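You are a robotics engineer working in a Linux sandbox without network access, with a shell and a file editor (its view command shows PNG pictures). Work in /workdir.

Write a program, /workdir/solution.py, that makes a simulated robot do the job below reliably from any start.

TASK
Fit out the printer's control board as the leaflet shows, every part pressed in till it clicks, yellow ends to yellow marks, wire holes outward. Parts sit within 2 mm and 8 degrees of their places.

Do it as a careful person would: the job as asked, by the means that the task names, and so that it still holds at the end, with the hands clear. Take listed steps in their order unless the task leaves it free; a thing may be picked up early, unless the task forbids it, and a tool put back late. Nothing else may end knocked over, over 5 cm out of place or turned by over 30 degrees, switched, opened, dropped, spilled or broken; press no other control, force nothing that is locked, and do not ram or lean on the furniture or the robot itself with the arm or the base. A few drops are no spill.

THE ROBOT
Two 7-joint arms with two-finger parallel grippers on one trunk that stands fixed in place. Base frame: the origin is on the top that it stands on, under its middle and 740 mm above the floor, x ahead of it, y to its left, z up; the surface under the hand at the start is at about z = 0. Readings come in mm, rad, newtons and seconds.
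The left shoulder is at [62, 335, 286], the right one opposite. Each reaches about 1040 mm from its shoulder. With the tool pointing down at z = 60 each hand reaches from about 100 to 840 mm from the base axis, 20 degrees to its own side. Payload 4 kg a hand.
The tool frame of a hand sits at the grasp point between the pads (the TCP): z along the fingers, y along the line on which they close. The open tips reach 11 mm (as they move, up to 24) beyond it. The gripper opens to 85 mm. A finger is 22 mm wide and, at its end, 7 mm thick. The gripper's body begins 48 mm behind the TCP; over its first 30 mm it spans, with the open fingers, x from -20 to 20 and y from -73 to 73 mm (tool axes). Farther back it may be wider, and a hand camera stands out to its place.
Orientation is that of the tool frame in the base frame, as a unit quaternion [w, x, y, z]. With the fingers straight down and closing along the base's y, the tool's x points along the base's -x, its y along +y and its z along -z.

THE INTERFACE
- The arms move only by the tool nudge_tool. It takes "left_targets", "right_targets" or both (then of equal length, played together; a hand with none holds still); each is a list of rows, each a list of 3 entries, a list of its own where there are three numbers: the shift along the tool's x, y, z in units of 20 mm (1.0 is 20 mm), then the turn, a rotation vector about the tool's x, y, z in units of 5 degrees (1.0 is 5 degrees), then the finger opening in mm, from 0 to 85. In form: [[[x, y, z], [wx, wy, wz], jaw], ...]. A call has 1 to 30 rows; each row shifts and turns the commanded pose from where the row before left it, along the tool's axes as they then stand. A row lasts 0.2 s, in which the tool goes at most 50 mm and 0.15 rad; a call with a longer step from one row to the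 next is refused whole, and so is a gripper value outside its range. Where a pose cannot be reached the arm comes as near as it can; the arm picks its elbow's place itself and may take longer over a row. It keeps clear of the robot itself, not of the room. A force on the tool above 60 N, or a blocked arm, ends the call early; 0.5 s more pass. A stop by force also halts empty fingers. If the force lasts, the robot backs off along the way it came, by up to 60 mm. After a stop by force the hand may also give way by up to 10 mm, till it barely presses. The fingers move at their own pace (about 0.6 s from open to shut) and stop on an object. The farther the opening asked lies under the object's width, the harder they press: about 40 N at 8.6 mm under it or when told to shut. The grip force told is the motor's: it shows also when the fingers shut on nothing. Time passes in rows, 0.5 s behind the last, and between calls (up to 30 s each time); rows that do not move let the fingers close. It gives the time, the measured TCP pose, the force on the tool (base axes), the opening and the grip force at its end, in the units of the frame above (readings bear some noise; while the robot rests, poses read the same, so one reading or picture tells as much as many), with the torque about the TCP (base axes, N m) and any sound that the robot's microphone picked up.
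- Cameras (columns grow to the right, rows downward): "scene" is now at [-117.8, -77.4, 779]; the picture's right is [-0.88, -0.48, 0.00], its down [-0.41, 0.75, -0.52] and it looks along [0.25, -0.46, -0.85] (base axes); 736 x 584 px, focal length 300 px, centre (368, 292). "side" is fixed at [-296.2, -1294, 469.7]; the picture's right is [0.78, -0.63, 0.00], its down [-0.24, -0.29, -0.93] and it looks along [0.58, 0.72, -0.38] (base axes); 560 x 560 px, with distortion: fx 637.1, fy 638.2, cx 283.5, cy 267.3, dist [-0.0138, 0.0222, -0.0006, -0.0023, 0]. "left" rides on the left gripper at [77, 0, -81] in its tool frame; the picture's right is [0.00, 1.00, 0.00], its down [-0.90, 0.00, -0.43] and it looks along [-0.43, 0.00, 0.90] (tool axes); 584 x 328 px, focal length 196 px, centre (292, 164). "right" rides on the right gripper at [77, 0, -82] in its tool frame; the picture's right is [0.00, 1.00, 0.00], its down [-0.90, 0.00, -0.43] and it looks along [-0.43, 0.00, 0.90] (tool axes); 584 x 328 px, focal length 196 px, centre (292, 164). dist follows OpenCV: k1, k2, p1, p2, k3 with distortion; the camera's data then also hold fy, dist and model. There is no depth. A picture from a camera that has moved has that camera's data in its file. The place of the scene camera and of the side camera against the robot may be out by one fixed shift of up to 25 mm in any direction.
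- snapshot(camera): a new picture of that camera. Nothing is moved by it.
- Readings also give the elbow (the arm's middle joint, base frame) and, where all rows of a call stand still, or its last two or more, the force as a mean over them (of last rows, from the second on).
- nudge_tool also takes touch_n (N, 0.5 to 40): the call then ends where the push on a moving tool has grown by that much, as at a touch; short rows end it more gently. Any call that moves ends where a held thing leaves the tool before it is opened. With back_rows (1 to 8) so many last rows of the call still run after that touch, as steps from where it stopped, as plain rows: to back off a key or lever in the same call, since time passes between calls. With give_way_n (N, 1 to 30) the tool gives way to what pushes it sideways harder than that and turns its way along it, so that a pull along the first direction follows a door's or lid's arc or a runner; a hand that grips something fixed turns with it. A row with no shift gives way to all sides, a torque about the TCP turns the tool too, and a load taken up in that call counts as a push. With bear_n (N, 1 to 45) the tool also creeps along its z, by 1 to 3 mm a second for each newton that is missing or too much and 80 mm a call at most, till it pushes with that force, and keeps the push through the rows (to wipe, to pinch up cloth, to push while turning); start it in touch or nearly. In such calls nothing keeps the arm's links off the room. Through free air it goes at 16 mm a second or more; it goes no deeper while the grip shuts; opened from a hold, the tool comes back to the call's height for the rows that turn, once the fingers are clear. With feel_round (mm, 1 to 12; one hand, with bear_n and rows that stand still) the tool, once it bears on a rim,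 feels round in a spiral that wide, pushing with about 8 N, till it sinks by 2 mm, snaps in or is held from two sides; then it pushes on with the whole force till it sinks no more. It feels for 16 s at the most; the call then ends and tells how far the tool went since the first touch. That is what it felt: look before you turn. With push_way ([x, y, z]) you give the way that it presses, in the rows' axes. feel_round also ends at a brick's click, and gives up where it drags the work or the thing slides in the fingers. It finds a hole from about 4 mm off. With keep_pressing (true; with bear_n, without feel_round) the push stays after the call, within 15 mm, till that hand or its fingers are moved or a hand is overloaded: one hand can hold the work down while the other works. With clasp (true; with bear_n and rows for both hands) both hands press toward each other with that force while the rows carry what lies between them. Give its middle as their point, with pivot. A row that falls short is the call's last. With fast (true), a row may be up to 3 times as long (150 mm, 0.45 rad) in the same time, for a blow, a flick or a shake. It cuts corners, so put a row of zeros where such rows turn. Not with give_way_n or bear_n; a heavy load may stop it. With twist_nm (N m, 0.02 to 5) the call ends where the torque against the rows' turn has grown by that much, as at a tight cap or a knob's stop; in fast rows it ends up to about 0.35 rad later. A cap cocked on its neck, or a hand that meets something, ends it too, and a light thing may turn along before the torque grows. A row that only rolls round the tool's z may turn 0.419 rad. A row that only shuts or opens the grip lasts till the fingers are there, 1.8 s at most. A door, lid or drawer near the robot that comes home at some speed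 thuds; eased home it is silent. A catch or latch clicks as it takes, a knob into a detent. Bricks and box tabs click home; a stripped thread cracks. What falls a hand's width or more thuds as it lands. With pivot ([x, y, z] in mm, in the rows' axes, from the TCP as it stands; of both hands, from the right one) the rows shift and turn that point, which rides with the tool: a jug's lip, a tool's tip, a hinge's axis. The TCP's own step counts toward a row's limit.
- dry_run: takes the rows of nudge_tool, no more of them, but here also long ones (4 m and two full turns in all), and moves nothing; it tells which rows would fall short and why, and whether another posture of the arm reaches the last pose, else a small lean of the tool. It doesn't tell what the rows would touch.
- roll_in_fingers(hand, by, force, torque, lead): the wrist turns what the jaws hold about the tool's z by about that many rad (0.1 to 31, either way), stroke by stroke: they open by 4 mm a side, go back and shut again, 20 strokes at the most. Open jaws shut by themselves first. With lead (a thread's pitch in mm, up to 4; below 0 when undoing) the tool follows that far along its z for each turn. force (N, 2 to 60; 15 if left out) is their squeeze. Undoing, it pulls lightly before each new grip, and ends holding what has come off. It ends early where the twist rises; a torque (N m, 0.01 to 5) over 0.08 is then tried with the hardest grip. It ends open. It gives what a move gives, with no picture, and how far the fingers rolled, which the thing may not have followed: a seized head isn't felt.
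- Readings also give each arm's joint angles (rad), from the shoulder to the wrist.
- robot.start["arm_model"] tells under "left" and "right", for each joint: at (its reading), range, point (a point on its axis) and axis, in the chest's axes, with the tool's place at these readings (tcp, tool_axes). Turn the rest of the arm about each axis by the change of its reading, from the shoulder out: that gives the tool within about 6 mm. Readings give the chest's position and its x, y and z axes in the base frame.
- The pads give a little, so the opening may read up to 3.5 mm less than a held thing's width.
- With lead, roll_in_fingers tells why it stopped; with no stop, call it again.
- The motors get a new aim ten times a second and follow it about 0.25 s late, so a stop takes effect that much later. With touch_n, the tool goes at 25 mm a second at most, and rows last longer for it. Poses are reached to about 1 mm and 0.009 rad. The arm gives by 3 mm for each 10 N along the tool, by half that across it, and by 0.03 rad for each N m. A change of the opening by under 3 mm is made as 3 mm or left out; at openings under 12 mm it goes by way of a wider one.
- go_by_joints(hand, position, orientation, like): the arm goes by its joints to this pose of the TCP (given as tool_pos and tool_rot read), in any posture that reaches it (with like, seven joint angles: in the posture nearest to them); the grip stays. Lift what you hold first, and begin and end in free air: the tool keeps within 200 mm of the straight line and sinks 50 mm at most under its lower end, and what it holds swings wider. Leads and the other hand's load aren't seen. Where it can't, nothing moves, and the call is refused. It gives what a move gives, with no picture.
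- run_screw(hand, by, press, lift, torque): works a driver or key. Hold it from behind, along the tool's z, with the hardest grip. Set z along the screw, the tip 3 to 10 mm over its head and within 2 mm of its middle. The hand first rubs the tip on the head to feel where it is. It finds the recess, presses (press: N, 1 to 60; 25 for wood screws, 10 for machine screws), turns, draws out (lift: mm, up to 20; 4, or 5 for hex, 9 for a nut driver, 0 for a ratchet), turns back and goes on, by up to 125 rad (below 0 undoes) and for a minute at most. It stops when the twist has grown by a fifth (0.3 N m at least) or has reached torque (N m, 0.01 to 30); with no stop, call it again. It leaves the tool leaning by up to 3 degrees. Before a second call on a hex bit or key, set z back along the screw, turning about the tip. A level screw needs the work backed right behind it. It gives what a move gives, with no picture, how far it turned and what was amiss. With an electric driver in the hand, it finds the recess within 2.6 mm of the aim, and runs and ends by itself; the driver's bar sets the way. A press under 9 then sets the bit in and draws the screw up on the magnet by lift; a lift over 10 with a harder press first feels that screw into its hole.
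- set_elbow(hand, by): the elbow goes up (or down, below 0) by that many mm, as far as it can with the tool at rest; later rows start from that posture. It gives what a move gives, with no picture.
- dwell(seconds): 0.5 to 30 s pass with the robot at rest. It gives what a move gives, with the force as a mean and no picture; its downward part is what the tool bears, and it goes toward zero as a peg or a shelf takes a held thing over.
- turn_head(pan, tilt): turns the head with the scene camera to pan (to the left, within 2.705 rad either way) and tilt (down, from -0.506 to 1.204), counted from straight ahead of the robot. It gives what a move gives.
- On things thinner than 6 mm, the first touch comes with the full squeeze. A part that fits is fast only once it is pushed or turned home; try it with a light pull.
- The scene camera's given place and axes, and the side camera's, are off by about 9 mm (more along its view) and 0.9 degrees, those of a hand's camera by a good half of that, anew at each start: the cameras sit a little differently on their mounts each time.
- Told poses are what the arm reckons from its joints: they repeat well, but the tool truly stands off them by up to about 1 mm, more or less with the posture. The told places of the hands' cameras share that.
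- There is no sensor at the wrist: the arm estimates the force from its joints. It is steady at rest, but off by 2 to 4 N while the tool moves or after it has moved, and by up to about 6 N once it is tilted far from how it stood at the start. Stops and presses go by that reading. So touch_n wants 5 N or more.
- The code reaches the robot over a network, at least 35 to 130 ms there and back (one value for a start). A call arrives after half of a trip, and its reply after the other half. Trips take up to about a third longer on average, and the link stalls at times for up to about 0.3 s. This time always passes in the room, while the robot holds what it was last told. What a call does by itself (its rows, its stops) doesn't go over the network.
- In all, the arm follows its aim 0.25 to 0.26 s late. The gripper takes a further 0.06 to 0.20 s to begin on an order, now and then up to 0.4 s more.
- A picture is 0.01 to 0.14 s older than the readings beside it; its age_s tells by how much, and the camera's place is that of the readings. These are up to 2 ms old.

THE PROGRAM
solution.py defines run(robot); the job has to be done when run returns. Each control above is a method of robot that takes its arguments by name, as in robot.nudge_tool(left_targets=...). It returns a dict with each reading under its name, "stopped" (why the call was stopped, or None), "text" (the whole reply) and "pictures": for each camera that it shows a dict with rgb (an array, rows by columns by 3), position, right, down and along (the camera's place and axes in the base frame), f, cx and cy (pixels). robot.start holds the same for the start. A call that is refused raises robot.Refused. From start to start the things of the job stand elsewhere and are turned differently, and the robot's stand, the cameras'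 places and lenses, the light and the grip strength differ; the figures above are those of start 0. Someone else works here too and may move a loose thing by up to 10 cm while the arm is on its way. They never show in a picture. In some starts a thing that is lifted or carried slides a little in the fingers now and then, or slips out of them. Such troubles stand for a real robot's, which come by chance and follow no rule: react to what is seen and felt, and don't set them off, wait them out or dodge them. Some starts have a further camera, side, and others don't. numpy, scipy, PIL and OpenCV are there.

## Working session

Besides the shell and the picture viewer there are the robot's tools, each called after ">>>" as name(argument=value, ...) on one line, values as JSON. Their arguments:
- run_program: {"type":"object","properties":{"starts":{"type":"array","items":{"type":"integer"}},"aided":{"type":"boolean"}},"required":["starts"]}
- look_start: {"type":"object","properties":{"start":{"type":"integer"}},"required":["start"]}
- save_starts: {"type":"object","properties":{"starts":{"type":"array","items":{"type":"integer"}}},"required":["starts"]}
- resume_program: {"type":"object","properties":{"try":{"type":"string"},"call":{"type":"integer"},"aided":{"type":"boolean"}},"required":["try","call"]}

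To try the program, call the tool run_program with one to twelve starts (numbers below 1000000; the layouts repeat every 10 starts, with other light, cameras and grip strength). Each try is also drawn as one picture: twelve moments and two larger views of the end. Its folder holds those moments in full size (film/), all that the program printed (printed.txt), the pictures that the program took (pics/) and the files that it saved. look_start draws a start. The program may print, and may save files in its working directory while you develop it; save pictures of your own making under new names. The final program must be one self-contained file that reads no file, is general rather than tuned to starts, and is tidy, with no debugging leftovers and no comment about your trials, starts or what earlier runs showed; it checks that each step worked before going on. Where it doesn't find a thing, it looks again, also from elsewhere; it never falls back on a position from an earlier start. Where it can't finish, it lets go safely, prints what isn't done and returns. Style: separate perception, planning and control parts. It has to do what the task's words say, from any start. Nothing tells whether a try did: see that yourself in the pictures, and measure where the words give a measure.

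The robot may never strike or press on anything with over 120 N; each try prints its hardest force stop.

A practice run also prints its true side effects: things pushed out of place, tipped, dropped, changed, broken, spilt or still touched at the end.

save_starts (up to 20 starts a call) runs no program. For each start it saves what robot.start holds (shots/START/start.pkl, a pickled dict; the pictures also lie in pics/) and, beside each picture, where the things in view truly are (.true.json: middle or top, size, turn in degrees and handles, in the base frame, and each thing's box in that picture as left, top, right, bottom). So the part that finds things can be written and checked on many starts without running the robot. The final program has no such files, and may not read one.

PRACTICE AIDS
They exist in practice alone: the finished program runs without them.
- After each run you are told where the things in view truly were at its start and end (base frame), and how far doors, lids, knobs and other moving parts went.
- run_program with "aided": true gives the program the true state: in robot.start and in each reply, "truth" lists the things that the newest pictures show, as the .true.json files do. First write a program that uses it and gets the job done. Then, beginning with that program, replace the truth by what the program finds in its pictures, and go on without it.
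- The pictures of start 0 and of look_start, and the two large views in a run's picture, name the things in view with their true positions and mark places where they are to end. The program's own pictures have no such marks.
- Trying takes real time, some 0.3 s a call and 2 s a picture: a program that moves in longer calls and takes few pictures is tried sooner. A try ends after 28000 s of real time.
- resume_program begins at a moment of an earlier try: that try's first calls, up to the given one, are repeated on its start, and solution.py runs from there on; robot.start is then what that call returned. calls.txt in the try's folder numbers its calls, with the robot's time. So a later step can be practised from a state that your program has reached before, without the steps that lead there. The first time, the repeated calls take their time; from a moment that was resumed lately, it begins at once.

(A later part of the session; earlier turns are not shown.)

```bash
cd /workdir && cat src/b_things.py; cat dev/t_h88.py; cat dev/t_hole.py; cat dev/load.py; tail -60 runs/038_start88/log.txt | cut -c1-220
```

```text
def pin_rows(y, length=6.0):
    boxes = []
    for side in (-y, y):
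        boxes += [Box('black', 0, side, 20.2, 2.4, 0, 2.5)]
        boxes += [Box('pins', (i - 3.5) * 2.54, side, 0.64, 0.64, -length, 0) for i in range(8)]
    return boxes


def driver_shape(colour):
    return Shape([Box('purple', 0, 0, 20.2, 15.2, 2.5, 4.1), Box(colour, 2, 0, 12.9, 11, 4.1, 16),
                  Box('yellow', -7.7, 0, 4.2, 10, 4.1, 6.3)] + pin_rows(6.35))


def radio_shape():
    return Shape([Box('navy', 0, 0, 25.7, 24.2, 2.5, 4.2), Box('metal', 2.3, 0, 17, 16, 4.2, 10.2, bevel=0.4),
                  Box('yellow', -10.6, 0, 4.4, 11.8, 4.2, 6.3)] + pin_rows(11))


def fuse_shape(colour):
    boxes = [Box(colour, 0, 0, 18.5, 4.3, 0, 11, bevel=0.3), Box(colour, 0, 0, 19, 5.6, 11, 13, bevel=0.3, group='cap')]
    for side in (-1, 1):
        boxes += [Box('metal', side * 4.6, 0, 5.2, 0.7, -6.5, 0, taper=(1, 0, 1)),
                  Box('any', 0, side * 2.155, 8, 0.01, 3, 8.5, face=2 + (side > 0))]
    return Shape(boxes)


def relay_shape():
    boxes = [Box('white', 0, 0, 19, 15.6, 0, 16, bevel=0.8)]
    for side in (-1, 1):
        boxes += [Box('metal', side * 6, 0, 0.8, 6, -6, 0, taper=(0, 1, 1)),
                  Box('print', 0, side * 7.805, 12.2, 0.01, 7.9, 10.1, face=2 + (side > 0))]
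    return Shape(boxes)


def terminal_shape(colour, poles):
    width = 5.08 * poles
    boxes = [Box(colour, 0, 0, 13.6, width + 2.1, 0, 14, bevel=0.7),
             Box(colour, 0, 0, 6.7, width - 2, -8, 0, taper=(0.9, 0.9, 1.5), group='tongue')]
    for y in (np.arange(poles) - (poles - 1) / 2) * 5.08:
        boxes += [mark('any', 0, y, 3.6, 3.6, 14), Box('hole', -6.805, y, 0.01, 3.2, 2.9, 7.7, face=0)]
    return Shape(boxes)


def bridge_shape():
    boxes = [Box('orange', 0, 0, 32, 176.4, 28.2, 31.1, bevel=0.4)]
    for side in (-1, 1):
        boxes += [Box('orange', 0, side * 82.2, 32, 12, 0, 28.2, group=f'leg{side}'),
                  Box('black', 0, side * 40, 30, 30, 31.1, 39, group=f'fan{side}'), mark('any', 0, side * 40, 26, 26, 39)]
    return Shape(boxes)


def board_shape():
    boxes = [Box('pcb', 0.2, 0, 123.5, 191.4, -1.6, 0), Box('any', -6.4, 0, 19, 19, 0, 1), mark('any', 8, 0, 6, 32, 0)]
    for y in (-60, -30, 0, 30, 60):
        boxes += [Box('black', 35.6, y, 23.2, 17.9, 0, 8.5, group=f'driver{y}'), mark('yellow', 21.5, y, 4.3, 16.1, 0, str(y)),
                  mark('any', 16.5, y, 3.6, 18, 0), mark('any', 52, y, 7, 10, 0), Box('any', 55, y - 15, 7, 7, 0, 7)]
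        boxes += [mark('hole', 35.9, y + side, 18.5, 0.95, 8.5) for side in (-6.35, 6.35)]
    boxes += [Box('black', -4.1, -70, 23.8, 26.9, 0, 8.5, group='radio'), mark('yellow', -18.5, -70, 4.3, 16, 0)]
    boxes += [mark('hole', -4.1, -70 + side, 18.6, 0.95, 8.5) for side in (-11, 11)]
    boxes += [Box('black', -6, -30, 21.9, 17.9, 0, 8, group='relay'), mark('any', -20.5, -30, 5, 18, 0)]
    boxes += [mark('hole', -6 + side, -30, 0.95, 6.2, 8) for side in (-6, 6)]
    for y, colour in ((30, 'yellow'), (54, 'blue'), (78, 'red')):
        boxes += [Box('black', -4.1, y, 21.6, 9, 0, 8.9, group=colour), mark(colour, -20.2, y, 6.5, 15.1, 0, 'label'),
                  mark('any', -20.2, y, 3, 10, 0.01)]
        boxes += [mark('hole', -4.1 + side, y, 5.3, 0.9, 8.9) for side in (-4.6, 4.6)]
    for y, colour, width in ((-62, 'green', 13.3), (-22, 'green', 13.3), (22, 'orange', 23.4), (66, 'orange', 23.4)):
        boxes += [Box(colour, -48, y, 12, width, 0, 10, group=str(y)), mark('hole', -48, y, 7.05, width - 5.1, 10, str(y)),
                  mark('any', -58, y, 4, 22, 0)]
    for side in (-1, 1):
        boxes += [Box('black', 35.9, side * 84.1, 11.6, 6.5, 0, 9, group=f'post{side}')]
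        boxes += [Box('any', x, side * 91, 6, 6, 0, 2) for x in (-58, 58)]
    return Shape(boxes)


BOARD = board_shape()
PLATE = Shape([Box('black', 0, 0, 150, 220, -25.6, -17.6)]
              + [Box('gold', x, y, 7, 7, -17.6, -1.6) for x in (-58, 58) for y in (-91, 91)])
HOLDER = Shape([Box('pink', 0, 0, 96, 180, 0, 13), mark('any', 0, 0, 80, 166, 13)])


@dataclass(eq=False)
class Handle:
    """A block of a part that the fingers can close on, along one of the part's axes.

    It is `shallow` if it gives too little hold for pressing the part in.
    """
    axis: int
    low: tuple
    high: tuple
    shallow: bool = False

    def __post_init__(self):
        self.middle = (np.array(self.low) + self.high) / 2
        self.width = self.high[self.axis] - self.low[self.axis]


def handles(axes, half_x, half_y, z0, z1, x=0.0, y=0.0, shallow=False):
    return [Handle('xyz'.index(a), (x - half_x, y - half_y, z0), (x + half_x, y + half_y, z1), shallow) for a in axes]


@dataclass(eq=False)
class Kind:
    """A sort of part. Its frame is that of its seat on the board; `travel` is how far it goes into it."""
    name: str
    shape: Shape
    colour: str
    handles: list
    travel: float
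    reversible: bool = False

    def __post_init__(self):
        shape = self.shape
        self.body = Shape([box for box in shape.boxes if box.z1 > 0])
        self.middle, self.pale = shape.outline.mean(0), self.colour == 'white'
        volumes = np.prod(shape.high - shape.low, axis=1)
        self.weight_at = volumes @ (shape.low + shape.high) / 2 / volumes.sum()
        points = np.vstack([corners if hull is None else hull for corners, hull, volume
                            in zip(shape.corners, shape.hulls, volumes) if volume > 1.5])
        self.hull = points[ConvexHull(points).vertices]
        self.rests, self.steady_rests = [], []
        for down in np.unique(ConvexHull(self.hull).equations[:, :3].round(3), axis=0):
            rest = self.set_down(pose(Rotation.align_vectors([-EZ], [down])[0].as_matrix()))
            steadiness = self._tipping_angle(rest)
            if steadiness > 6 and all(rest[2, :3] @ other[2, :3] < 0.996 for other in self.rests):
                self.rests.append(rest)
                self.steady_rests += [rest] * (steadiness > 20)
        if len(self.steady_rests) < 3:
            self.steady_rests = self.rests

    def _tipping_angle(self, rest):
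        points, weight = apply(rest, self.hull), apply(rest, self.weight_at)
        foot = cv2.convexHull(points[points[:, 2] < 0.1, :2].astype(np.float32))
        return float(np.degrees(np.arctan2(cv2.pointPolygonTest(foot, weight[:2].tolist(), True), weight[2])))

    def set_down(self, at):
        """The pose moved so that the part's middle is over the origin and it touches z = 0."""
        at = pose(at[:3, :3])
        x, y, _ = apply(at, self.middle)
        return shift(-x, -y, -apply(at, self.hull)[:, 2].min()) @ at

    def balls(self):
        """The part as a few balls, in its own frame."""
        half = self.shape.outline[-1] - self.middle
        count = int(np.ceil(half[1] / 16))
        ys = (2 * np.arange(count) + 1 - count) * half[1] / count
        return np.array([(*(self.middle + y * EY), np.linalg.norm(half / (1, count, 1))) for y in ys])


def driver_kind(name, colour):
    return Kind(name, driver_shape(colour), colour, handles('xy', 6.45, 5.5, 4.1, 16, x=2) + handles('xy', 10.1, 7.6, 0, 4.1), 6)


def fuse_kind(name, colour):
    return Kind(name, fuse_shape(colour), colour, handles('x', 9.4, 2.15, 0, 13) + handles('y', 9.25, 2.5, 0, 13), 6.5, True)


def terminal_kind(name, colour, poles):
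    return Kind(name, terminal_shape(colour, poles), colour, handles('xy', 6.8, 2.54 * poles + 1.05, 0, 14), 8)


STEPPER = driver_kind('stepper driver', 'navy')
EXTRUDER = driver_kind('extruder driver', 'gold')
FUSE_20, FUSE_15, FUSE_10 = fuse_kind('20 A fuse', 'yellow'), fuse_kind('15 A fuse', 'blue'), fuse_kind('10 A fuse', 'red')
RELAY = Kind('relay', relay_shape(), 'white', handles('xy', 9.5, 7.8, 0, 16), 6, True)
RADIO = Kind('radio module', radio_shape(), 'navy', handles('xy', 8.5, 8, 4.2, 10.2, x=2.3, shallow=True)
             + handles('x', 12.85, 12.2, 0, 4.2) + handles('y', 12.85, 12.2, 0, 4.2, shallow=True), 6)
NARROW = terminal_kind('narrow terminal block', 'green', 2)
WIDE = terminal_kind('wide terminal block', 'orange', 4)
BRIDGE = Kind('fan bridge', bridge_shape(), 'orange',
              handles('x', 16, 14, 28.2, 31.1) + handles('y', 16, 6, 0, 28, y=82.2) + handles('y', 16, 6, 0, 28, y=-82.2), 9, True)
TERMINALS = (NARROW, WIDE)
KINDS = (STEPPER, EXTRUDER, FUSE_20, FUSE_15, FUSE_10, RELAY, RADIO, NARROW, WIDE, BRIDGE)


@dataclass(eq=False)
class Seat:
    """A place on the board, and the step of the leaflet that fills it."""
    step: int
    label: str
    kind: Kind
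    place: tuple

    @property
    def pose(self):
        return shift(self.place)


@functools.lru_cache(maxsize=8)
def board_with(seats):
    """The board's shape with the parts of these seats in them."""
    return Shape(BOARD.boxes + [replace(box, x=box.x + x, y=box.y + y, z0=box.z0 + z, z1=box.z1 + z, group=box.group + seat.label)
                                for seat in seats for x, y, z in [seat.place] for box in seat.kind.body.boxes])


def leaflet_seats():
    seats = [Seat(2, label, STEPPER, (35.9, y, 8.5)) for label, y in (('X', 60), ('Y', 30), ('Z1', 0), ('Z2', -30))]
    seats += [Seat(2, 'E', EXTRUDER, (35.9, -60, 8.5))]
    seats += [Seat(3, label, kind, (-4.1, y, 8.9))
              for label, kind, y in (('20A', FUSE_20, 30), ('15A', FUSE_15, 54), ('10A', FUSE_10, 78))]
    seats += [Seat(4, 'RELAY', RELAY, (-6, -30, 8)), Seat(5, 'RADIO', RADIO, (-4.1, -70, 8.5))]
    seats += [Seat(6, label, kind, (-48, y, 10))
              for label, kind, y in (('FAN', NARROW, -62), ('HOT END', NARROW, -22), ('BED', WIDE, 22), ('POWER', WIDE, 66))]
    return seats + [Seat(7, 'FANS', BRIDGE, (35.9, 0, 0))]
from load import *
d=rundir('38.88');ims=[]
for n in (147,148,149,157,158,159,161,162,163,164,165,166,167,168,170,171,172,174,175,176,178):
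    v=getview(d,n);T=[t for t in v.truth if 'narrow' in t['name'] and abs(t['centre'][1]+242)>3]
    c=np.array(T[0]['centre']) if T else np.array([379,-116,11.])
    u=v.project(c[None])[0];r=22*v.f/np.linalg.norm(v.camera[:3,3]-c)
    im=cv2.getRectSubPix(np.ascontiguousarray(pic(v)),(int(2*r),int(2*r)),tuple(map(float,u)));im=cv2.resize(im,(250,250),interpolation=cv2.INTER_CUBIC)
    cv2.putText(im,str(n),(4,16),0,0.55,(0,255,255),2);ims.append(im);print(n,T[:1])
tile(ims,'m.png',7)
from load import *
import sys,re
from multiprocessing import Pool
def one(f):
    A,R=undump(f);r=R[0];o=[];E=0
    if r.kind not in(NARROW,WIDE) or r.explained<.4 or len(A[0])<3: return None
    for b in A[0]:
        hole_evidence.__globals__['DBG']=None;e=hole_evidence(r.kind,r.pose,b.view);d=hole_evidence.__globals__['DBG'];E+=e
        if d: o.append((*d,e))
    return f.split('start')[1].replace('/d',':')[:-8],r.kind.name[:4],r.pose[2,:3],E,o
F=[]
for d in sorted(glob.glob(f'/workdir/runs/{int(sys.argv[1]):03d}_*')):
    for l in open(d+'/log.txt'):
        if l.startswith('  REC') and re.search('narrow|wide',l.split('TRUE')[-1]) and 'start16' not in d: F.append(f'{d}/{l.split()[1]}.pkl')
with Pool(2) as p: O=[o for o in p.map(one,F,1) if o]
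for o in O:
    if o[3]<.8 or min(x[3] for x in o[4])<-.1: print(o[0],o[1],o[2].round(1),round(o[3],1),' '.join('(%.2f %.2f %.1f)'%x[:3] for x in o[4]))
A=np.array([x for o in O for x in o[4] if o[3]>.5]);print(len(O))
for lo,hi in((-1,-.6),(-.6,-.4),(-.4,-.25),(.25,.4),(.4,.6),(.6,1)):
    m=(A[:,0]>lo)&(A[:,0]<hi);print(lo,hi,m.sum(),np.percentile(A[m,1],[0,5,50,95,100]))
import os
os.environ["OMP_NUM_THREADS"]=os.environ["OPENBLAS_NUM_THREADS"]="1"
"""executes the src files in one namespace (development)"""
import glob,pickle,os,time
def _load(g,upto='z'):
    for f in sorted(glob.glob('/workdir/src/*.py')):
        if os.path.basename(f)[0]<=upto: exec(compile(open(f).read(),f,'exec'),g)
_load(globals())
np.set_printoptions(precision=2,suppress=True,linewidth=170)
_a=np.radians(25.5)
NOM=pose(np.array([[0,1,0],[-np.cos(_a),0,-np.sin(_a)],[-np.sin(_a),0,np.cos(_a)]]).T,(77,0,-81.5))
def shots(run,tags=None):
    D=[pickle.load(open(f,'rb')) for f in sorted(glob.glob(f'/workdir/runs/{run}*/shot*.pkl'))]
    return [d for d in D if tags is None or d['tag'] in tags.split(',')]
def told(d):
    u,_,v=np.linalg.svd(np.c_[d['right'],d['down'],d['along']]); return pose(u@v,d['position'])
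def mkview(d,corr=np.eye(4),blur=.6,grey=None):
    rgb=d['rgb'].astype('f')
    if grey is None:
        hsv=cv2.cvtColor(d['rgb'],cv2.COLOR_RGB2HSV)[:190]; m=(hsv[...,1]<45)&(hsv[...,2]>60)&(hsv[...,2]<170)
        grey=np.median(rgb[:190][m],0)
    free=np.ones(rgb.shape[:2],'f');free[190:]=0
    T=told(d)
    return View(rgb/np.float32(grey),T@corr,d['f'],np.array([d['cx']-.5,d['cy']-.5]),blur,T@inverse(NOM),d['state'][d['hand']+'_finger_gap'],d['hand'],free)
def show(cs,out,scale=4,cols=2,size=None):
    ims=[]
    for c in cs:
        im=np.hstack([c.image,c.drawn,1+c.left*c.trust[...,None]*1.5]);s=scale if size is None else size/c.image.shape[0]
        ims.append(cv2.resize((np.clip(im/2.2,0,1)**.8*255).astype('u1')[...,::-1],None,fx=s,fy=s,interpolation=cv2.INTER_CUBIC))
    tile(ims,out,cols)
def tile(ims,out,cols):
    h=max(i.shape[0] for i in ims);w=max(i.shape[1] for i in ims);rows=(len(ims)+cols-1)//cols
    M=np.zeros((rows*h,cols*w,3),np.uint8)
    for k,i in enumerate(ims): M[k//cols*h:k//cols*h+i.shape[0],k%cols*w:k%cols*w+i.shape[1]]=i
    cv2.imwrite('/workdir/pics/'+out,M)
exec(open('/workdir/dev/store.py').read())
DEG=np.r_[1,1,1,57.3,57.3,57.3]
def pic(v): return (np.clip(v.rgb/2.2,0,1)**.8*255).astype('u1')[...,::-1]
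def rundir(r): 
    a=str(r).split('.');return glob.glob(f'/workdir/runs/{int(a[0]):03d}_start'+(a[1] if a[1:] else '*'))[0]
def dd(r,n): return undump(glob.glob(f"{rundir(r)}/d{int(n):03d}_*.pkl")[0])
    #1519 2998 go r [ 307.1 -437.8  115.1] F [ 0.8  1.3 -0.2] g 43.7    _g<swing
    #1520 2999 nu1 r [ 306.  -437.4   86. ] F [ 1.1 -0.1 -0.3] g 43.7    _reach<carry_out
   view 335 _confirm<_take
  CONF d183_conf 335 [ 0.8 -0.2 -0. ] 0.1deg expl 0.88 TRUE fan bridge d[0.8 0.  0.8] yaw-85.0 tilt0
    #1522 3002 nu7 r [ 306.9 -433.5   50.2] F [0.6 0.3 1.2] g 43.7 {'touch_n': 11}   feel_along<_get_round
   view 336 _confirm<_take
  CONF d184_conf 336 [ 0.2  0.1 -0. ] 0.1deg expl 0.68 TRUE fan bridge d[ 0.6 -0.1  0.8] yaw-85.0 tilt0
    #1524 3004 nu3 r [ 306.8 -433.4   50.2] F [1.2 1.8 0.1] g 32.0    grip<_take
    #1525 3006 nu5 r [ 306.3 -433.1   95.2] F [ 1.   0.6 -0.8] g 32.0    _lift<_take
    #1527 3011 nu11 r [ 298.1 -330.3  107.9] F [ 1.9  0.5 -1.1] g 32.0    _carry<_c
    ELBOW plan 659 was 671 now 671 tool 0.0
    #1528 3014 nu8 r [ 273.1 -217.3  167.4] F [-0.6  0.9 -0.1] g 32.0    _carry<_c
    ELBOW plan 686 was 706 now 706 tool 0.0
    #1529 3018 nu10 r [ 317.  -106.9  121.8] F [-0.4  0.5 -1.4] g 32.0    _carry<_c
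    ELBOW plan 604 was 671 now 671 tool 0.0
    #1530 3020 nu6 r [355.7 -28.4 101.1] F [ 1.3  0.9 -2. ] g 32.0    _carry<_c
    ELBOW plan 539 was 634 now 634 tool 0.0
    CARRY True 408mm 175deg 2.1s [1.0, 0.6, 0.2, 1.8, -0.1, 0.9, -2.3]
   view 337 _read_hold<_check_hold
  HAND d185_hand 337 [-0.3  0.5  0.4 -1.  -0.  -0.1] expl 0.63 0.8s TRUE fan bridge d[0.4 0.  0.7] yaw90.0 tilt1
    #1533 3023 nu6 r [ 280.  -177.1  110.2] F [ 1.2  1.4 -0.8] g 32.0    _carry<_c
    ELBOW plan 686 was 686 now 686 tool 0.0
    CARRY True 167mm 1deg 0.5s [1.0, 0.3, 0.3, 2.3, 0.0, 0.6, -2.3]
   view 338 _aim<_insert
  BOARD 338 [-1.2  0.6 -0.6  0.1 -0.1  0. ] 0.7s
    #1535 3026 nu4 r [ 279.1 -176.8   92.5] F [ 1.   0.8 -1. ] g 32.0 {'touch_n': 11}   feel_along<_aim
   view 339 _aim<_insert
  BOARD 339 [-1.1  0.4 -0.2  0.  -0.1 -0. ] 0.9s
    #1537 3028 nu1 r [ 279.6 -176.5   89.9] F [ 1.2  1.  -0.2] g 32.0 {'touch_n': 11}   feel_along<_aim
    #1538 3028 nu1 r [ 279.7 -176.8   88.7] F [ 1.   0.9 -0.9] g 32.0 {'touch_n': 11}   _aim<_insert
    #1539 3029 nu1 r [ 279.7 -176.6   87.4] F [ 1.3  0.8 -0.2] g 32.0 {'touch_n': 11}   _aim<_insert
   depth -2.0 at [-0.1 -0.1 11.  -0.2 -0.1 -0.1]
    #1540 3031 nu4 r [ 280.  -176.7   77.3] F [ 5.2 -0.3 12.2] g 32.0 {'bear_n': 15.0}   press<press
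  PRESS [  0.3  -0.1 -10.1] 0.4deg None None
   depth 8.1 at [-0.4  0.3  0.9  0.2  0.  -0.3]
   depth 8.1 at [-0.4  0.3  0.9  0.2  0.  -0.3]
    #1541 3032 nu4 r [ 280.1 -176.8   76. ] F [ 5.8  0.7 32.8] g 32.0 {'bear_n': 34.0}  {'heard': 'snap'} press<press
  PRESS [ 0.1 -0.1 -1.3] 0.9deg snap None
   depth 9.4 at [-1.2 -0.1 -0.4 -0.4  0.7 -0.2]
    #1542 3033 nu1 r [ 280.2 -176.8   76. ] F [ 2.7  1.5 25.4] g 32.0    ease<_insert
    #1543 3034 nu1 r [ 280.2 -176.8   76. ] F [ 3.  -0.1 22.9] g 32.0    ease<_insert
    #1544 3035 nu1 r [ 280.2 -176.8   76. ] F [ 1.5 -0.4 17.8] g 32.0    ease<_insert
   final [-1.2  0.  -0.4 -0.3  0.7 -0.2] open 6.0
    #1545 3037 nu2 r [ 280.2 -176.8   75.9] F [ 1.3  1.2 -0.3] g 43.9    open_to<_release
    #1546 3038 nu1 r [ 278.4 -177.8   69.6] F [-0.4  0.5 -0.6] g 43.9    _release<_r
    #1547 3039 nu5 r [ 277.  -172.6  105.3] F [ 1.2  0.1 -0.5] g 43.9    draw_back<_release
    #1548 3040 nu2 r [ 277.3 -172.7  105.2] F [ 1.2  0.  -0.5] g 85.1    open_to<_views
    #1549 3042 nu2 r [ 280.4 -122.   133.1] F [ 1.   1.1 -1.4] g 85.1    _views<_any_views
   view 340 _views<_any_views
    #1551 3044 nu6 r [280.5 -47.  104.3] F [ 0.6  1.5 -0.7] g 85.1    _views<_any_views
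   view 341 _views<_any_views
  BOARD 340 [-0.6  0.2  0.3 -0.  -0.1 -0.1] 0.5s
  BOARD 341 [-0.4 -0.2  0.1 -0.1 -0.  -0.1] 0.3s
  SEAT d186_seat fan brid [340, 341] expl 0.89 [(0.4, 1.2, 1.0), (0.3, 1.4, 1.0)] 4.4s TRUE fan bridge d[0.2 0.1 0.9] yaw90.0 tilt0
    #1553 3051 go r [383.8  68.8 242.3] F [-0.8  0.5 -0.8] g 85.1    _g<swing
    #1554 3055 go r [ 567.2 -404.1  401.2] F [ 0.7  1.6 -0.2] g 85.1    _g<swing
    #1555 3060 go r [ 169.8 -740.6  380. ] F [ 0.6 -0.7 -0.9] g 85.1    _g<swing
    #1556 3061 nu1 r [ 170.2 -739.7  380. ] F [ 0.5 -0.6 -1. ] g 85.1    park<finish
!!! Not fitted: HOT END (narrow terminal block)
!!! real 5 troubles 2405s cpu 424s sim 3061s views 341 calls 1556 mem 394
```

```bash
cd /workdir && grep -n -E "HOT END|!!!|HOLES|pop|WAYUP|LOST" runs/038_start88/log.txt | cut -c1-220 | head -120; cat dev/lg; sed -n 1,5p runs/038_start88/calls.txt
```

```text
87:   HOLES 13 0.71
88:   HOLES 14 0.0
89:   HOLES 15 0.0
565:   HOLES 80 1.0
566:   HOLES 81 0.8
567:   HOLES 82 0.0
652:   WAYUP [5.  0.  1.5] 0.0s
987:   HOLES 135 0.0
988:   HOLES 136 0.95
989:   HOLES 137 0.0
1081:   HOLES 147 0.0
1082:   HOLES 148 0.62
1083:   HOLES 149 0.0
1096:   HOLES 147 0.0
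1097:   HOLES 148 0.62
1098:   HOLES 149 0.0
1104:   HOLES 147 0.0
1105:   HOLES 148 0.62
1106:   HOLES 149 0.0
1107: MOVE d118_plan HOT END narrow terminal block [ 140.4 -384.7    6.1] right h0 tilt 46>46 cost 12.7 [2.7 3.1] [ 119. -164.] 1.8s pad [-7.   0.  22.5]
1123:!!! HOT END: the right hand lost its part
1140:   HOLES 157 0.0
1141:   HOLES 158 0.0
1142:   HOLES 159 1.0
1143: MOVE d122_plan HOT END narrow terminal block [ 155.9 -267.5    6. ] left h0 tilt 18>18 cost 16.3 [1.5 4. ] [ 380.8 -118.9] 1.5s pad [ 6.6  0.  29.7]
1162:!!! HOT END: the fingers did not get round the narrow terminal block
1185:   HOLES 161 0.0
1186:   HOLES 162 0.0
1187:   HOLES 163 1.0
1188: MOVE d125_plan HOT END narrow terminal block [ 156.3 -267.4    6. ] left h0 tilt 18>18 cost 16.0 [1.5 4. ] [ 380.8 -118.9] 1.5s pad [-6.2  0.  29.7]
1220: MOVE d130_plan HOT END narrow terminal block [ 380.  -116.5    6.1] right h0 tilt 26>64 cost 13.0 [2.2 2.4] [ 380. -116.] 0.9s pad [-3.8 -0.  26.1]
1250: MOVE d135_plan HOT END narrow terminal block [ 378.8 -115.7   11. ] right h0 tilt 24>66 cost 7.8 [2.4 2.2] [  65.1 -140.8] 1.4s pad [-5.  -0.  25.3]
1283: MOVE d140_plan HOT END narrow terminal block [  69.3 -139.5    6.1] right h0 tilt 42>48 cost 1.8 [2.2 4. ] SEAT 0.1s pad [-5.   0.  22.9]
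1403:   HOLES 186 1.0
1404:   HOLES 187 1.0
1405:   HOLES 188 1.0
1471:   HOLES 194 0.05
1472:   HOLES 195 1.0
1476:   HOLES 194 -0.44
1477:   HOLES 195 -1.0
1495:   HOLES 196 -1.0
1496:   HOLES 197 -0.91
1497:   HOLES 198 -0.91
1498:!!! HOT END: the narrow terminal block does not sit rightly
1502:   HOLES 194 0.35
1503:   HOLES 195 0.79
1507:   HOLES 194 0.32
1508:   HOLES 195 0.8
1522:  LOST [ 163.1 -192.     9. ]
1550:   HOLES 207 0.0
1551:   HOLES 209 0.0
1566:   HOLES 207 0.0
1567:   HOLES 209 0.0
1576:   HOLES 207 0.0
1577:   HOLES 209 0.0
1585:    #1107 2209 nu3 r [ 204.4 -203.8   67.6] F [-0.1 11.5 -1.7] g 12.9   {'heard': 'pop'} grip<_take
1586:   WAYUP [ -0.  -16.    1.5] 0.0s
1590:!!! HOT END: the right hand lost its part
1654:   HOLES 222 0.86
1655:   HOLES 223 0.35
1659:   HOLES 222 0.65
1660:   HOLES 223 0.5
1664:   HOLES 222 0.39
1665:   HOLES 223 0.59
1689:  LOST [ 154.7 -175.4    9. ]
1899:  LOST [ 164.  -205.6    9. ]
1950:  LOST [ 162.1 -188.9    9. ]
1976:  LOST [ 152.7 -173.9    9. ]
2085:!!! HOT END: no narrow terminal block was found
2148:!!! Not fitted: HOT END (narrow terminal block)
2149:!!! real 5 troubles 2405s cpu 424s sim 3061s views 341 calls 1556 mem 394
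#!/bin/bash
# lg 18.10 from to
r=${1%.*};s=${1#*.}
sed -n "$2,$3p" /workdir/runs/$(printf %03d $r)_start$s/log.txt | grep -v " swing<\|_views<_any\|open_to<\| park<" | sed -e 's/  */ /g' -e 's/\[ /[/g' -e 's/ \]/]/g' -e "s/{'touch_n': \([0-9]*\)}/t\1/" -e 's/stopped in row [0-9]* ([a-z]* hand)/STOP/' -e 's/: the force on the tool changed by.*}//' -e 's/<carry_out//' -e 's/np.float[0-9]*//g' | cut -c1-${W:-210}
1 1.1 s nudge_tool
2 8.0 s go_by_joints
3 14.9 s go_by_joints
4 15.7 s nudge_tool
5 16.9 s nudge_tool
```

```bash
cd /workdir && W=200 dev/lg 38.88 1440 1600; grep -c . runs/038_start88/calls.txt; sed -n 1035,1050p runs/038_start88/calls.txt
```

```text
 #1024 2009 nu1 l [218. -114.5 70.6] F [-0.4 0.6 0.4] g 22.3 t11 _aim<_insert
 depth -1.8 at [0.3 -0.4 9.8 -0. -0.1 -0.1]
 #1025 2011 nu4 l [218.2 -113.6 61.1] F [-1.2 -0.5 13.7] g 22.3 {'bear_n': 15.0} press<press
 PRESS [0.2 0.9 -9.5] 0.8deg None None
 depth 7.5 at [0.2 0.3 0.5 -0.5 0.5 -0.1]
 depth 7.5 at [0.2 0.3 0.5 -0.5 0.5 -0.1]
 #1026 2012 nu4 l [218.3 -113.8 58.6] F [-3.1 -1.3 32.2] g 22.3 {'bear_n': 34.0} {'heard': 'snap'} press<press
 PRESS [0.1 -0.2 -2.5] 0.8deg snap None
 depth 9.7 at [0. -0.1 -1.7 -0.9 1.2 -0.3]
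 #1027 2013 nu1 l [218.1 -113.8 58.6] F [-2. -1.8 21.5] g 22.3 ease<_insert
 #1028 2014 nu1 l [218. -113.9 58.7] F [-1.1 0.7 16.7] g 22.3 ease<_insert
 #1029 2015 nu1 l [218. -113.9 58.8] F [-0.9 -0.1 12.9] g 22.3 ease<_insert
 final [-0.1 0. -1.7 -0.6 0.6 -0.3] open 6.0
 #1031 2018 nu5 l [244.1 -113.4 74.] F [-0.5 0.9 -0.8] g 34.0 draw_back<_release
 #1032 2019 nu1 l [244.8 -113.2 79.4] F [-1.2 1.2 -1.8] g 34.0 draw_back<_release
 #1034 2022 go l [408.1 -158.6 256.9] F [-1.1 1.8 -1.] g 34.0 _g<swing
 #1035 2028 go l [561.1 -7. 413.5] F [-0.4 1.5 -2.7] g 34.0 _g<swing
 #1036 2031 go l [551.6 501.4 393.1] F [-0.5 0.4 -1.] g 34.0 _g<swing
 #1037 2035 go l [169.4 740. 379.7] F [0.7 1.6 0.3] g 34.0 _g<swing
 #1039 2039 go r [382.2 -415.2 229.5] F [1. -0.3 -0.6] g 85.1 _g<swing
 #1040 2042 go r [172. -193.4 132.7] F [0.8 0. -1.3] g 85.1 _g<swing
 #1043 2049 go r [8. -179.8 167.4] F [-3.1 -0.2 -0.3] g 85.1 _g<swing
 BOARD 194 [-0.2 0.3 0. 0.1 -0.2 -0.] 0.4s
 BOARD 195 [0. 0.7 0.2 -0. -0.1 -0.1] 0.1s
 SEAT d153_seat narrow t [194, 195] expl 0.73 [(0.2, 1.2, 1.0), (0.9, 1.1, 1.0), (0.1, 179.7, 1.06)] 0.2s TRUE narrow terminal block d[-0.1 0.5 0.3] yaw-90.0 tilt0
 HOLES 194 0.05
 HOLES 195 1.0
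 BOARD 194 [-0.2 0.2 -0. 0.1 -0.1 -0.] 0.3s
 BOARD 195 [0.3 0.5 0.1 0. -0.1 -0.] 0.1s
 SEAT d154_seat narrow t [194, 195] expl 0.70 [(0.7, 2.2, 0.98), (2.9, 2.5, 1.06), (0.1, 179.7, 0.94)] 0.3s TRUE narrow terminal block d[0. 0.5 0.3] yaw90.0 tilt0
 HOLES 194 -0.44
 HOLES 195 -1.0
 #1045 2054 go r [77.3 -75.7 219.6] F [-0.2 -0.5 -1.3] g 85.1 _g<swing
 #1046 2056 go r [234.8 -107.3 111.6] F [0.5 0.7 1.] g 85.1 _g<swing
 #1049 2061 go r [210.8 -41.5 131.7] F [0.5 0.3 -1.8] g 85.1 _g<swing
 #1050 2064 go r [152.5 -63.4 120.9] F [0.5 0.5 -1.3] g 85.1 _g<swing
 #1051 2065 go r [110.7 -144.3 106.7] F [-0.3 0.9 -1.9] g 85.1 _g<swing
 #1055 2070 go r [252.7 -51. 144.3] F [-0.6 -0.7 -0.8] g 85.1 _g<swing
 #1056 2072 go r [298.7 -162.5 102.6] F [-0.3 0.7 -1.2] g 85.1 _g<swing
 BOARD 196 [-0.1 0.4 0. 0. 0. -0.1] 0.4s
 BOARD 197 [-0.2 0.5 -0.1 -0. 0. 0.1] 0.5s
 BOARD 198 [-0.6 0.3 -0.1 -0.1 0. 0.1] 0.6s
 SEAT d155_seat narrow t [196, 197, 198] expl 0.68 [(0.3, 1.7, 1.0), (0.6, 1.4, 1.05), (0.1, 179.8, 0.81)] 0.4s TRUE narrow terminal block d[0. 0.5 0.3] yaw90.0 tilt0
 HOLES 196 -1.0
 HOLES 197 -0.91
 HOLES 198 -0.91
!!! HOT END: the narrow terminal block does not sit rightly
 BOARD 194 [-0.2 0.2 0. 0.1 -0.2 0.] 0.4s
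 BOARD 195 [-0.2 0.4 0.3 -0. -0.1 0.1] 0.1s
 SEAT d156_seat wide ter [194, 195] expl 0.84 [(0.8, 1.5, 0.99), (2.7, 3.0, 1.1), (0.2, 179.9, 1.05)] 0.3s TRUE wide terminal block d[0.2 0.5 0.3] yaw-90.0 tilt0
 HOLES 194 0.35
 HOLES 195 0.79
 BOARD 194 [-0.2 0.2 0.2 0. -0.3 -0.] 0.2s
 BOARD 195 [-0.6 0.2 0.6 -0.1 -0.1 0.] 0.1s
 SEAT d157_seat wide ter [194, 195] expl 0.85 [(0.7, 0.8, 1.03), (2.7, 4.6, 1.12), (0.2, 180.0, 1.07)] 0.4s TRUE wide terminal block d[0.4 0.5 0.3] yaw-91.0 tilt0
 HOLES 194 0.32
 HOLES 195 0.8
 BOARD 199 [-0.6 0.1 -0.2 -0.1 0. 0.1] 0.4s
 #1060 2080 go r [252.2 -50.7 149.1] F [-1.3 -0.1 -0.9] g 85.1 _g<swing
 #1061 2082 go r [111.2 -143.7 106.5] F [0.2 0.3 -1.6] g 85.1 _g<swing
 BOARD 200 [-0.1 0.5 0.1 -0. -0. 0.1] 0.3s
 #1065 2087 go r [197.7 -54. 106.7] F [-2.4 0. -1.] g 85.1 _g<swing
 BOARD 201 [-0.2 0.3 0.2 0. -0.1 -0.] 0.1s
 LOST [163.1 -192. 9.]
 #1070 2099 go r [324. -179.3 122.] F [0.5 1.1 -0.7] g 85.1 _g<swing
 #1071 2107 go r [408. -399.2 150.3] F [0.4 0.2 -0.7] g 85.1 _g<swing
 #1072 2109 go r [234.2 -316.2 101.6] F [1.6 0.6 1.1] g 85.1 _g<swing
 BOARD 204 [-0.5 0.5 0.1 -0. -0. 0.] 0.7s
 BOARD 205 [-0. 0.3 -0.1 -0. -0.1 -0.] 0.6s
 BOARD 206 [0.2 0.5 0. 0. -0.2 -0.] 0.6s
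 BOARD 207 [0.4 0.2 0.2 0.1 -0.1 0.] 0.8s
 BOARD 208 [-0.3 0.7 0. -0. -0.1 0.] 0.6s
 BOARD 209 [-0.4 1. 0.1 0. -0. -0.] 1.1s
 REC d158_rec [207, 209] [191.4 -214.6 11.8] up [0.3 -0.4 0.9] [('narrow t', -0.02, 8501), ('narrow t', -0.04, 8585), ('narrow t', 0.13, 8586)] 3.1s TRUE narrow terminal block d[5.6 12.6 27.2] yaw90.0
 REC d159_rec [207, 209] lean [196.9 -206.7 43.5] up [-0. 0.2 1.] [('narrow t', 0.37, 6610), ('narrow t', 0.37, 6612), ('narrow t', 0.16, 6924)] 9.0s TRUE narrow terminal block d[0.1 4.7 -4.5] yaw90.0
 HOLES 207 0.0
 HOLES 209 0.0
 #1088 2142 go r [278.4 -192.7 125.5] F [-0.3 0.3 -0.3] g 85.1 _g<swing
 #1089 2146 go r [109.8 -154.3 107.1] F [-0.8 -0.6 -1.2] g 85.1 _g<swing
 BOARD 210 [-0.3 0.6 -0.1 -0. -0. 0.1] 0.5s
 #1093 2154 go r [188.7 -61.6 143.6] F [0.3 0.3 -1.4] g 85.1 _g<swing
 #1094 2160 go r [238.3 -116.2 115.2] F [1. 2.4 -0.6] g 85.1 _g<swing
 BOARD 211 [-0.1 0.3 0.1 0. 0.1 -0.1] 0.5s
 REC d160_rec [207, 209] [191.4 -214.6 11.8] up [0.3 -0.4 0.9] [('narrow t', -0.02, 8501), ('narrow t', -0.04, 8585), ('narrow t', 0.13, 8586)] 2.7s TRUE narrow terminal block d[5.6 12.6 27.2] yaw90.0
 REC d161_rec [207, 209] lean [196.9 -206.7 43.5] up [-0. 0.2 1.] [('narrow t', 0.37, 6610), ('narrow t', 0.37, 6612), ('narrow t', 0.16, 6924)] 8.2s TRUE narrow terminal block d[0.1 4.7 -4.5] yaw90.0
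 HOLES 207 0.0
 HOLES 209 0.0
 BOARD 212 [-0.2 0.4 0.2 0. 0. -0.] 0.5s
 BOARD 213 [-0.1 0.1 0.1 0. -0. -0.] 0.5s
 REC d162_rec [207, 209] [191.4 -214.6 11.8] up [0.3 -0.4 0.9] [('narrow t', -0.02, 8501), ('narrow t', -0.04, 8585), ('narrow t', 0.13, 8586)] 2.6s TRUE narrow terminal block d[5.6 12.6 27.2] yaw90.0
 REC d163_rec [207, 209] lean [196.9 -206.7 43.5] up [-0. 0.2 1.] [('narrow t', 0.37, 6610), ('narrow t', 0.37, 6612), ('narrow t', 0.16, 6924)] 7.4s TRUE narrow terminal block d[0.1 4.7 -4.5] yaw90.0
 HOLES 207 0.0
 HOLES 209 0.0
 MOVE rough d164_shift narrow terminal block [196.9 -206.7 43.5] right tilt 20 w 15.2 cost 2.9 [379.3 -188.1] 7.0s TRUE narrow terminal block d[0.1 4.7 -4.5] yaw90.0 tilt0
 #1102 2198 nu1 r [267.7 -127.4 116.2] F [0.7 0.4 -0.8] g 26.9 _reach
 #1103 2201 go r [323.1 -116.2 168.5] F [-0.4 -0.7 -0.9] g 26.9 _g<swing
 #1104 2204 go r [214.7 -207.4 120.2] F [0.6 -0.2 -0.4] g 26.9 _g<swing
 #1105 2205 nu1 r [214.4 -208.4 100.9] F [1.8 1.2 -0.5] g 26.9 _reach
 #1106 2207 nu7 r [203.8 -208.2 67.1] F [0.8 0.2 0.4] g 26.9 t11 feel_along<_get_round
 #1107 2209 nu3 r [204.4 -203.8 67.6] F [-0.1 11.5 -1.7] g 12.9 {'heard': 'pop'} grip<_take
 WAYUP [-0. -16. 1.5] 0.0s
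 #1108 2210 nu2 r [204.2 -205.8 67.8] F [-6.3 52.6 -4.8] g 12.9 _lift<_take
 #1109 2211 nu5 r [204.8 -222.4 99.8] F [1.7 0.9 -1.1] g 0.0 STOP: the held thing left the tool; the commanded pose is now the measured one {'stopped in row 4 (right hand)': 'the held thing left the t
 #1110 2212 nu3 r [204.7 -222.4 99.5] F [1.6 0.9 -1.5] g 0.0 grip<_lift
!!! HOT END: the right hand lost its part
 #1115 2220 go r [295.2 -206.7 130.1] F [-1. 0.3 -0.8] g 84.9 _g<swing
 BOARD 214 [-0.3 0.3 0.5 0.1 -0.1 -0.3] 0.3s
 BOARD 215 [0. -0. 0.3 0.1 0. -0.] 0.3s
 SEAT d165_seat extruder [214, 215] expl 0.64 [(0.1, 2.6, 0.99), (0.7, 2.3, 1.0), (0.2, 178.7, 1.48)] 0.4s TRUE extruder driver d[-0. 0.1 1.] yaw-92.0 tilt0
1556
1035 2027.7 s go_by_joints
1036 2031.4 s go_by_joints
1037 2035.1 s go_by_joints
1038 2036.0 s nudge_tool
1039 2039.2 s go_by_joints
1040 2042.4 s go_by_joints
1041 2043.3 s nudge_tool
1042 2043.4 s snapshot
1043 2049.4 s go_by_joints
1044 2049.5 s snapshot
1045 2053.8 s go_by_joints
1046 2056.3 s go_by_joints
1047 2057.1 s nudge_tool
1048 2057.2 s snapshot
1049 2060.6 s go_by_joints
1050 2063.6 s go_by_joints
```

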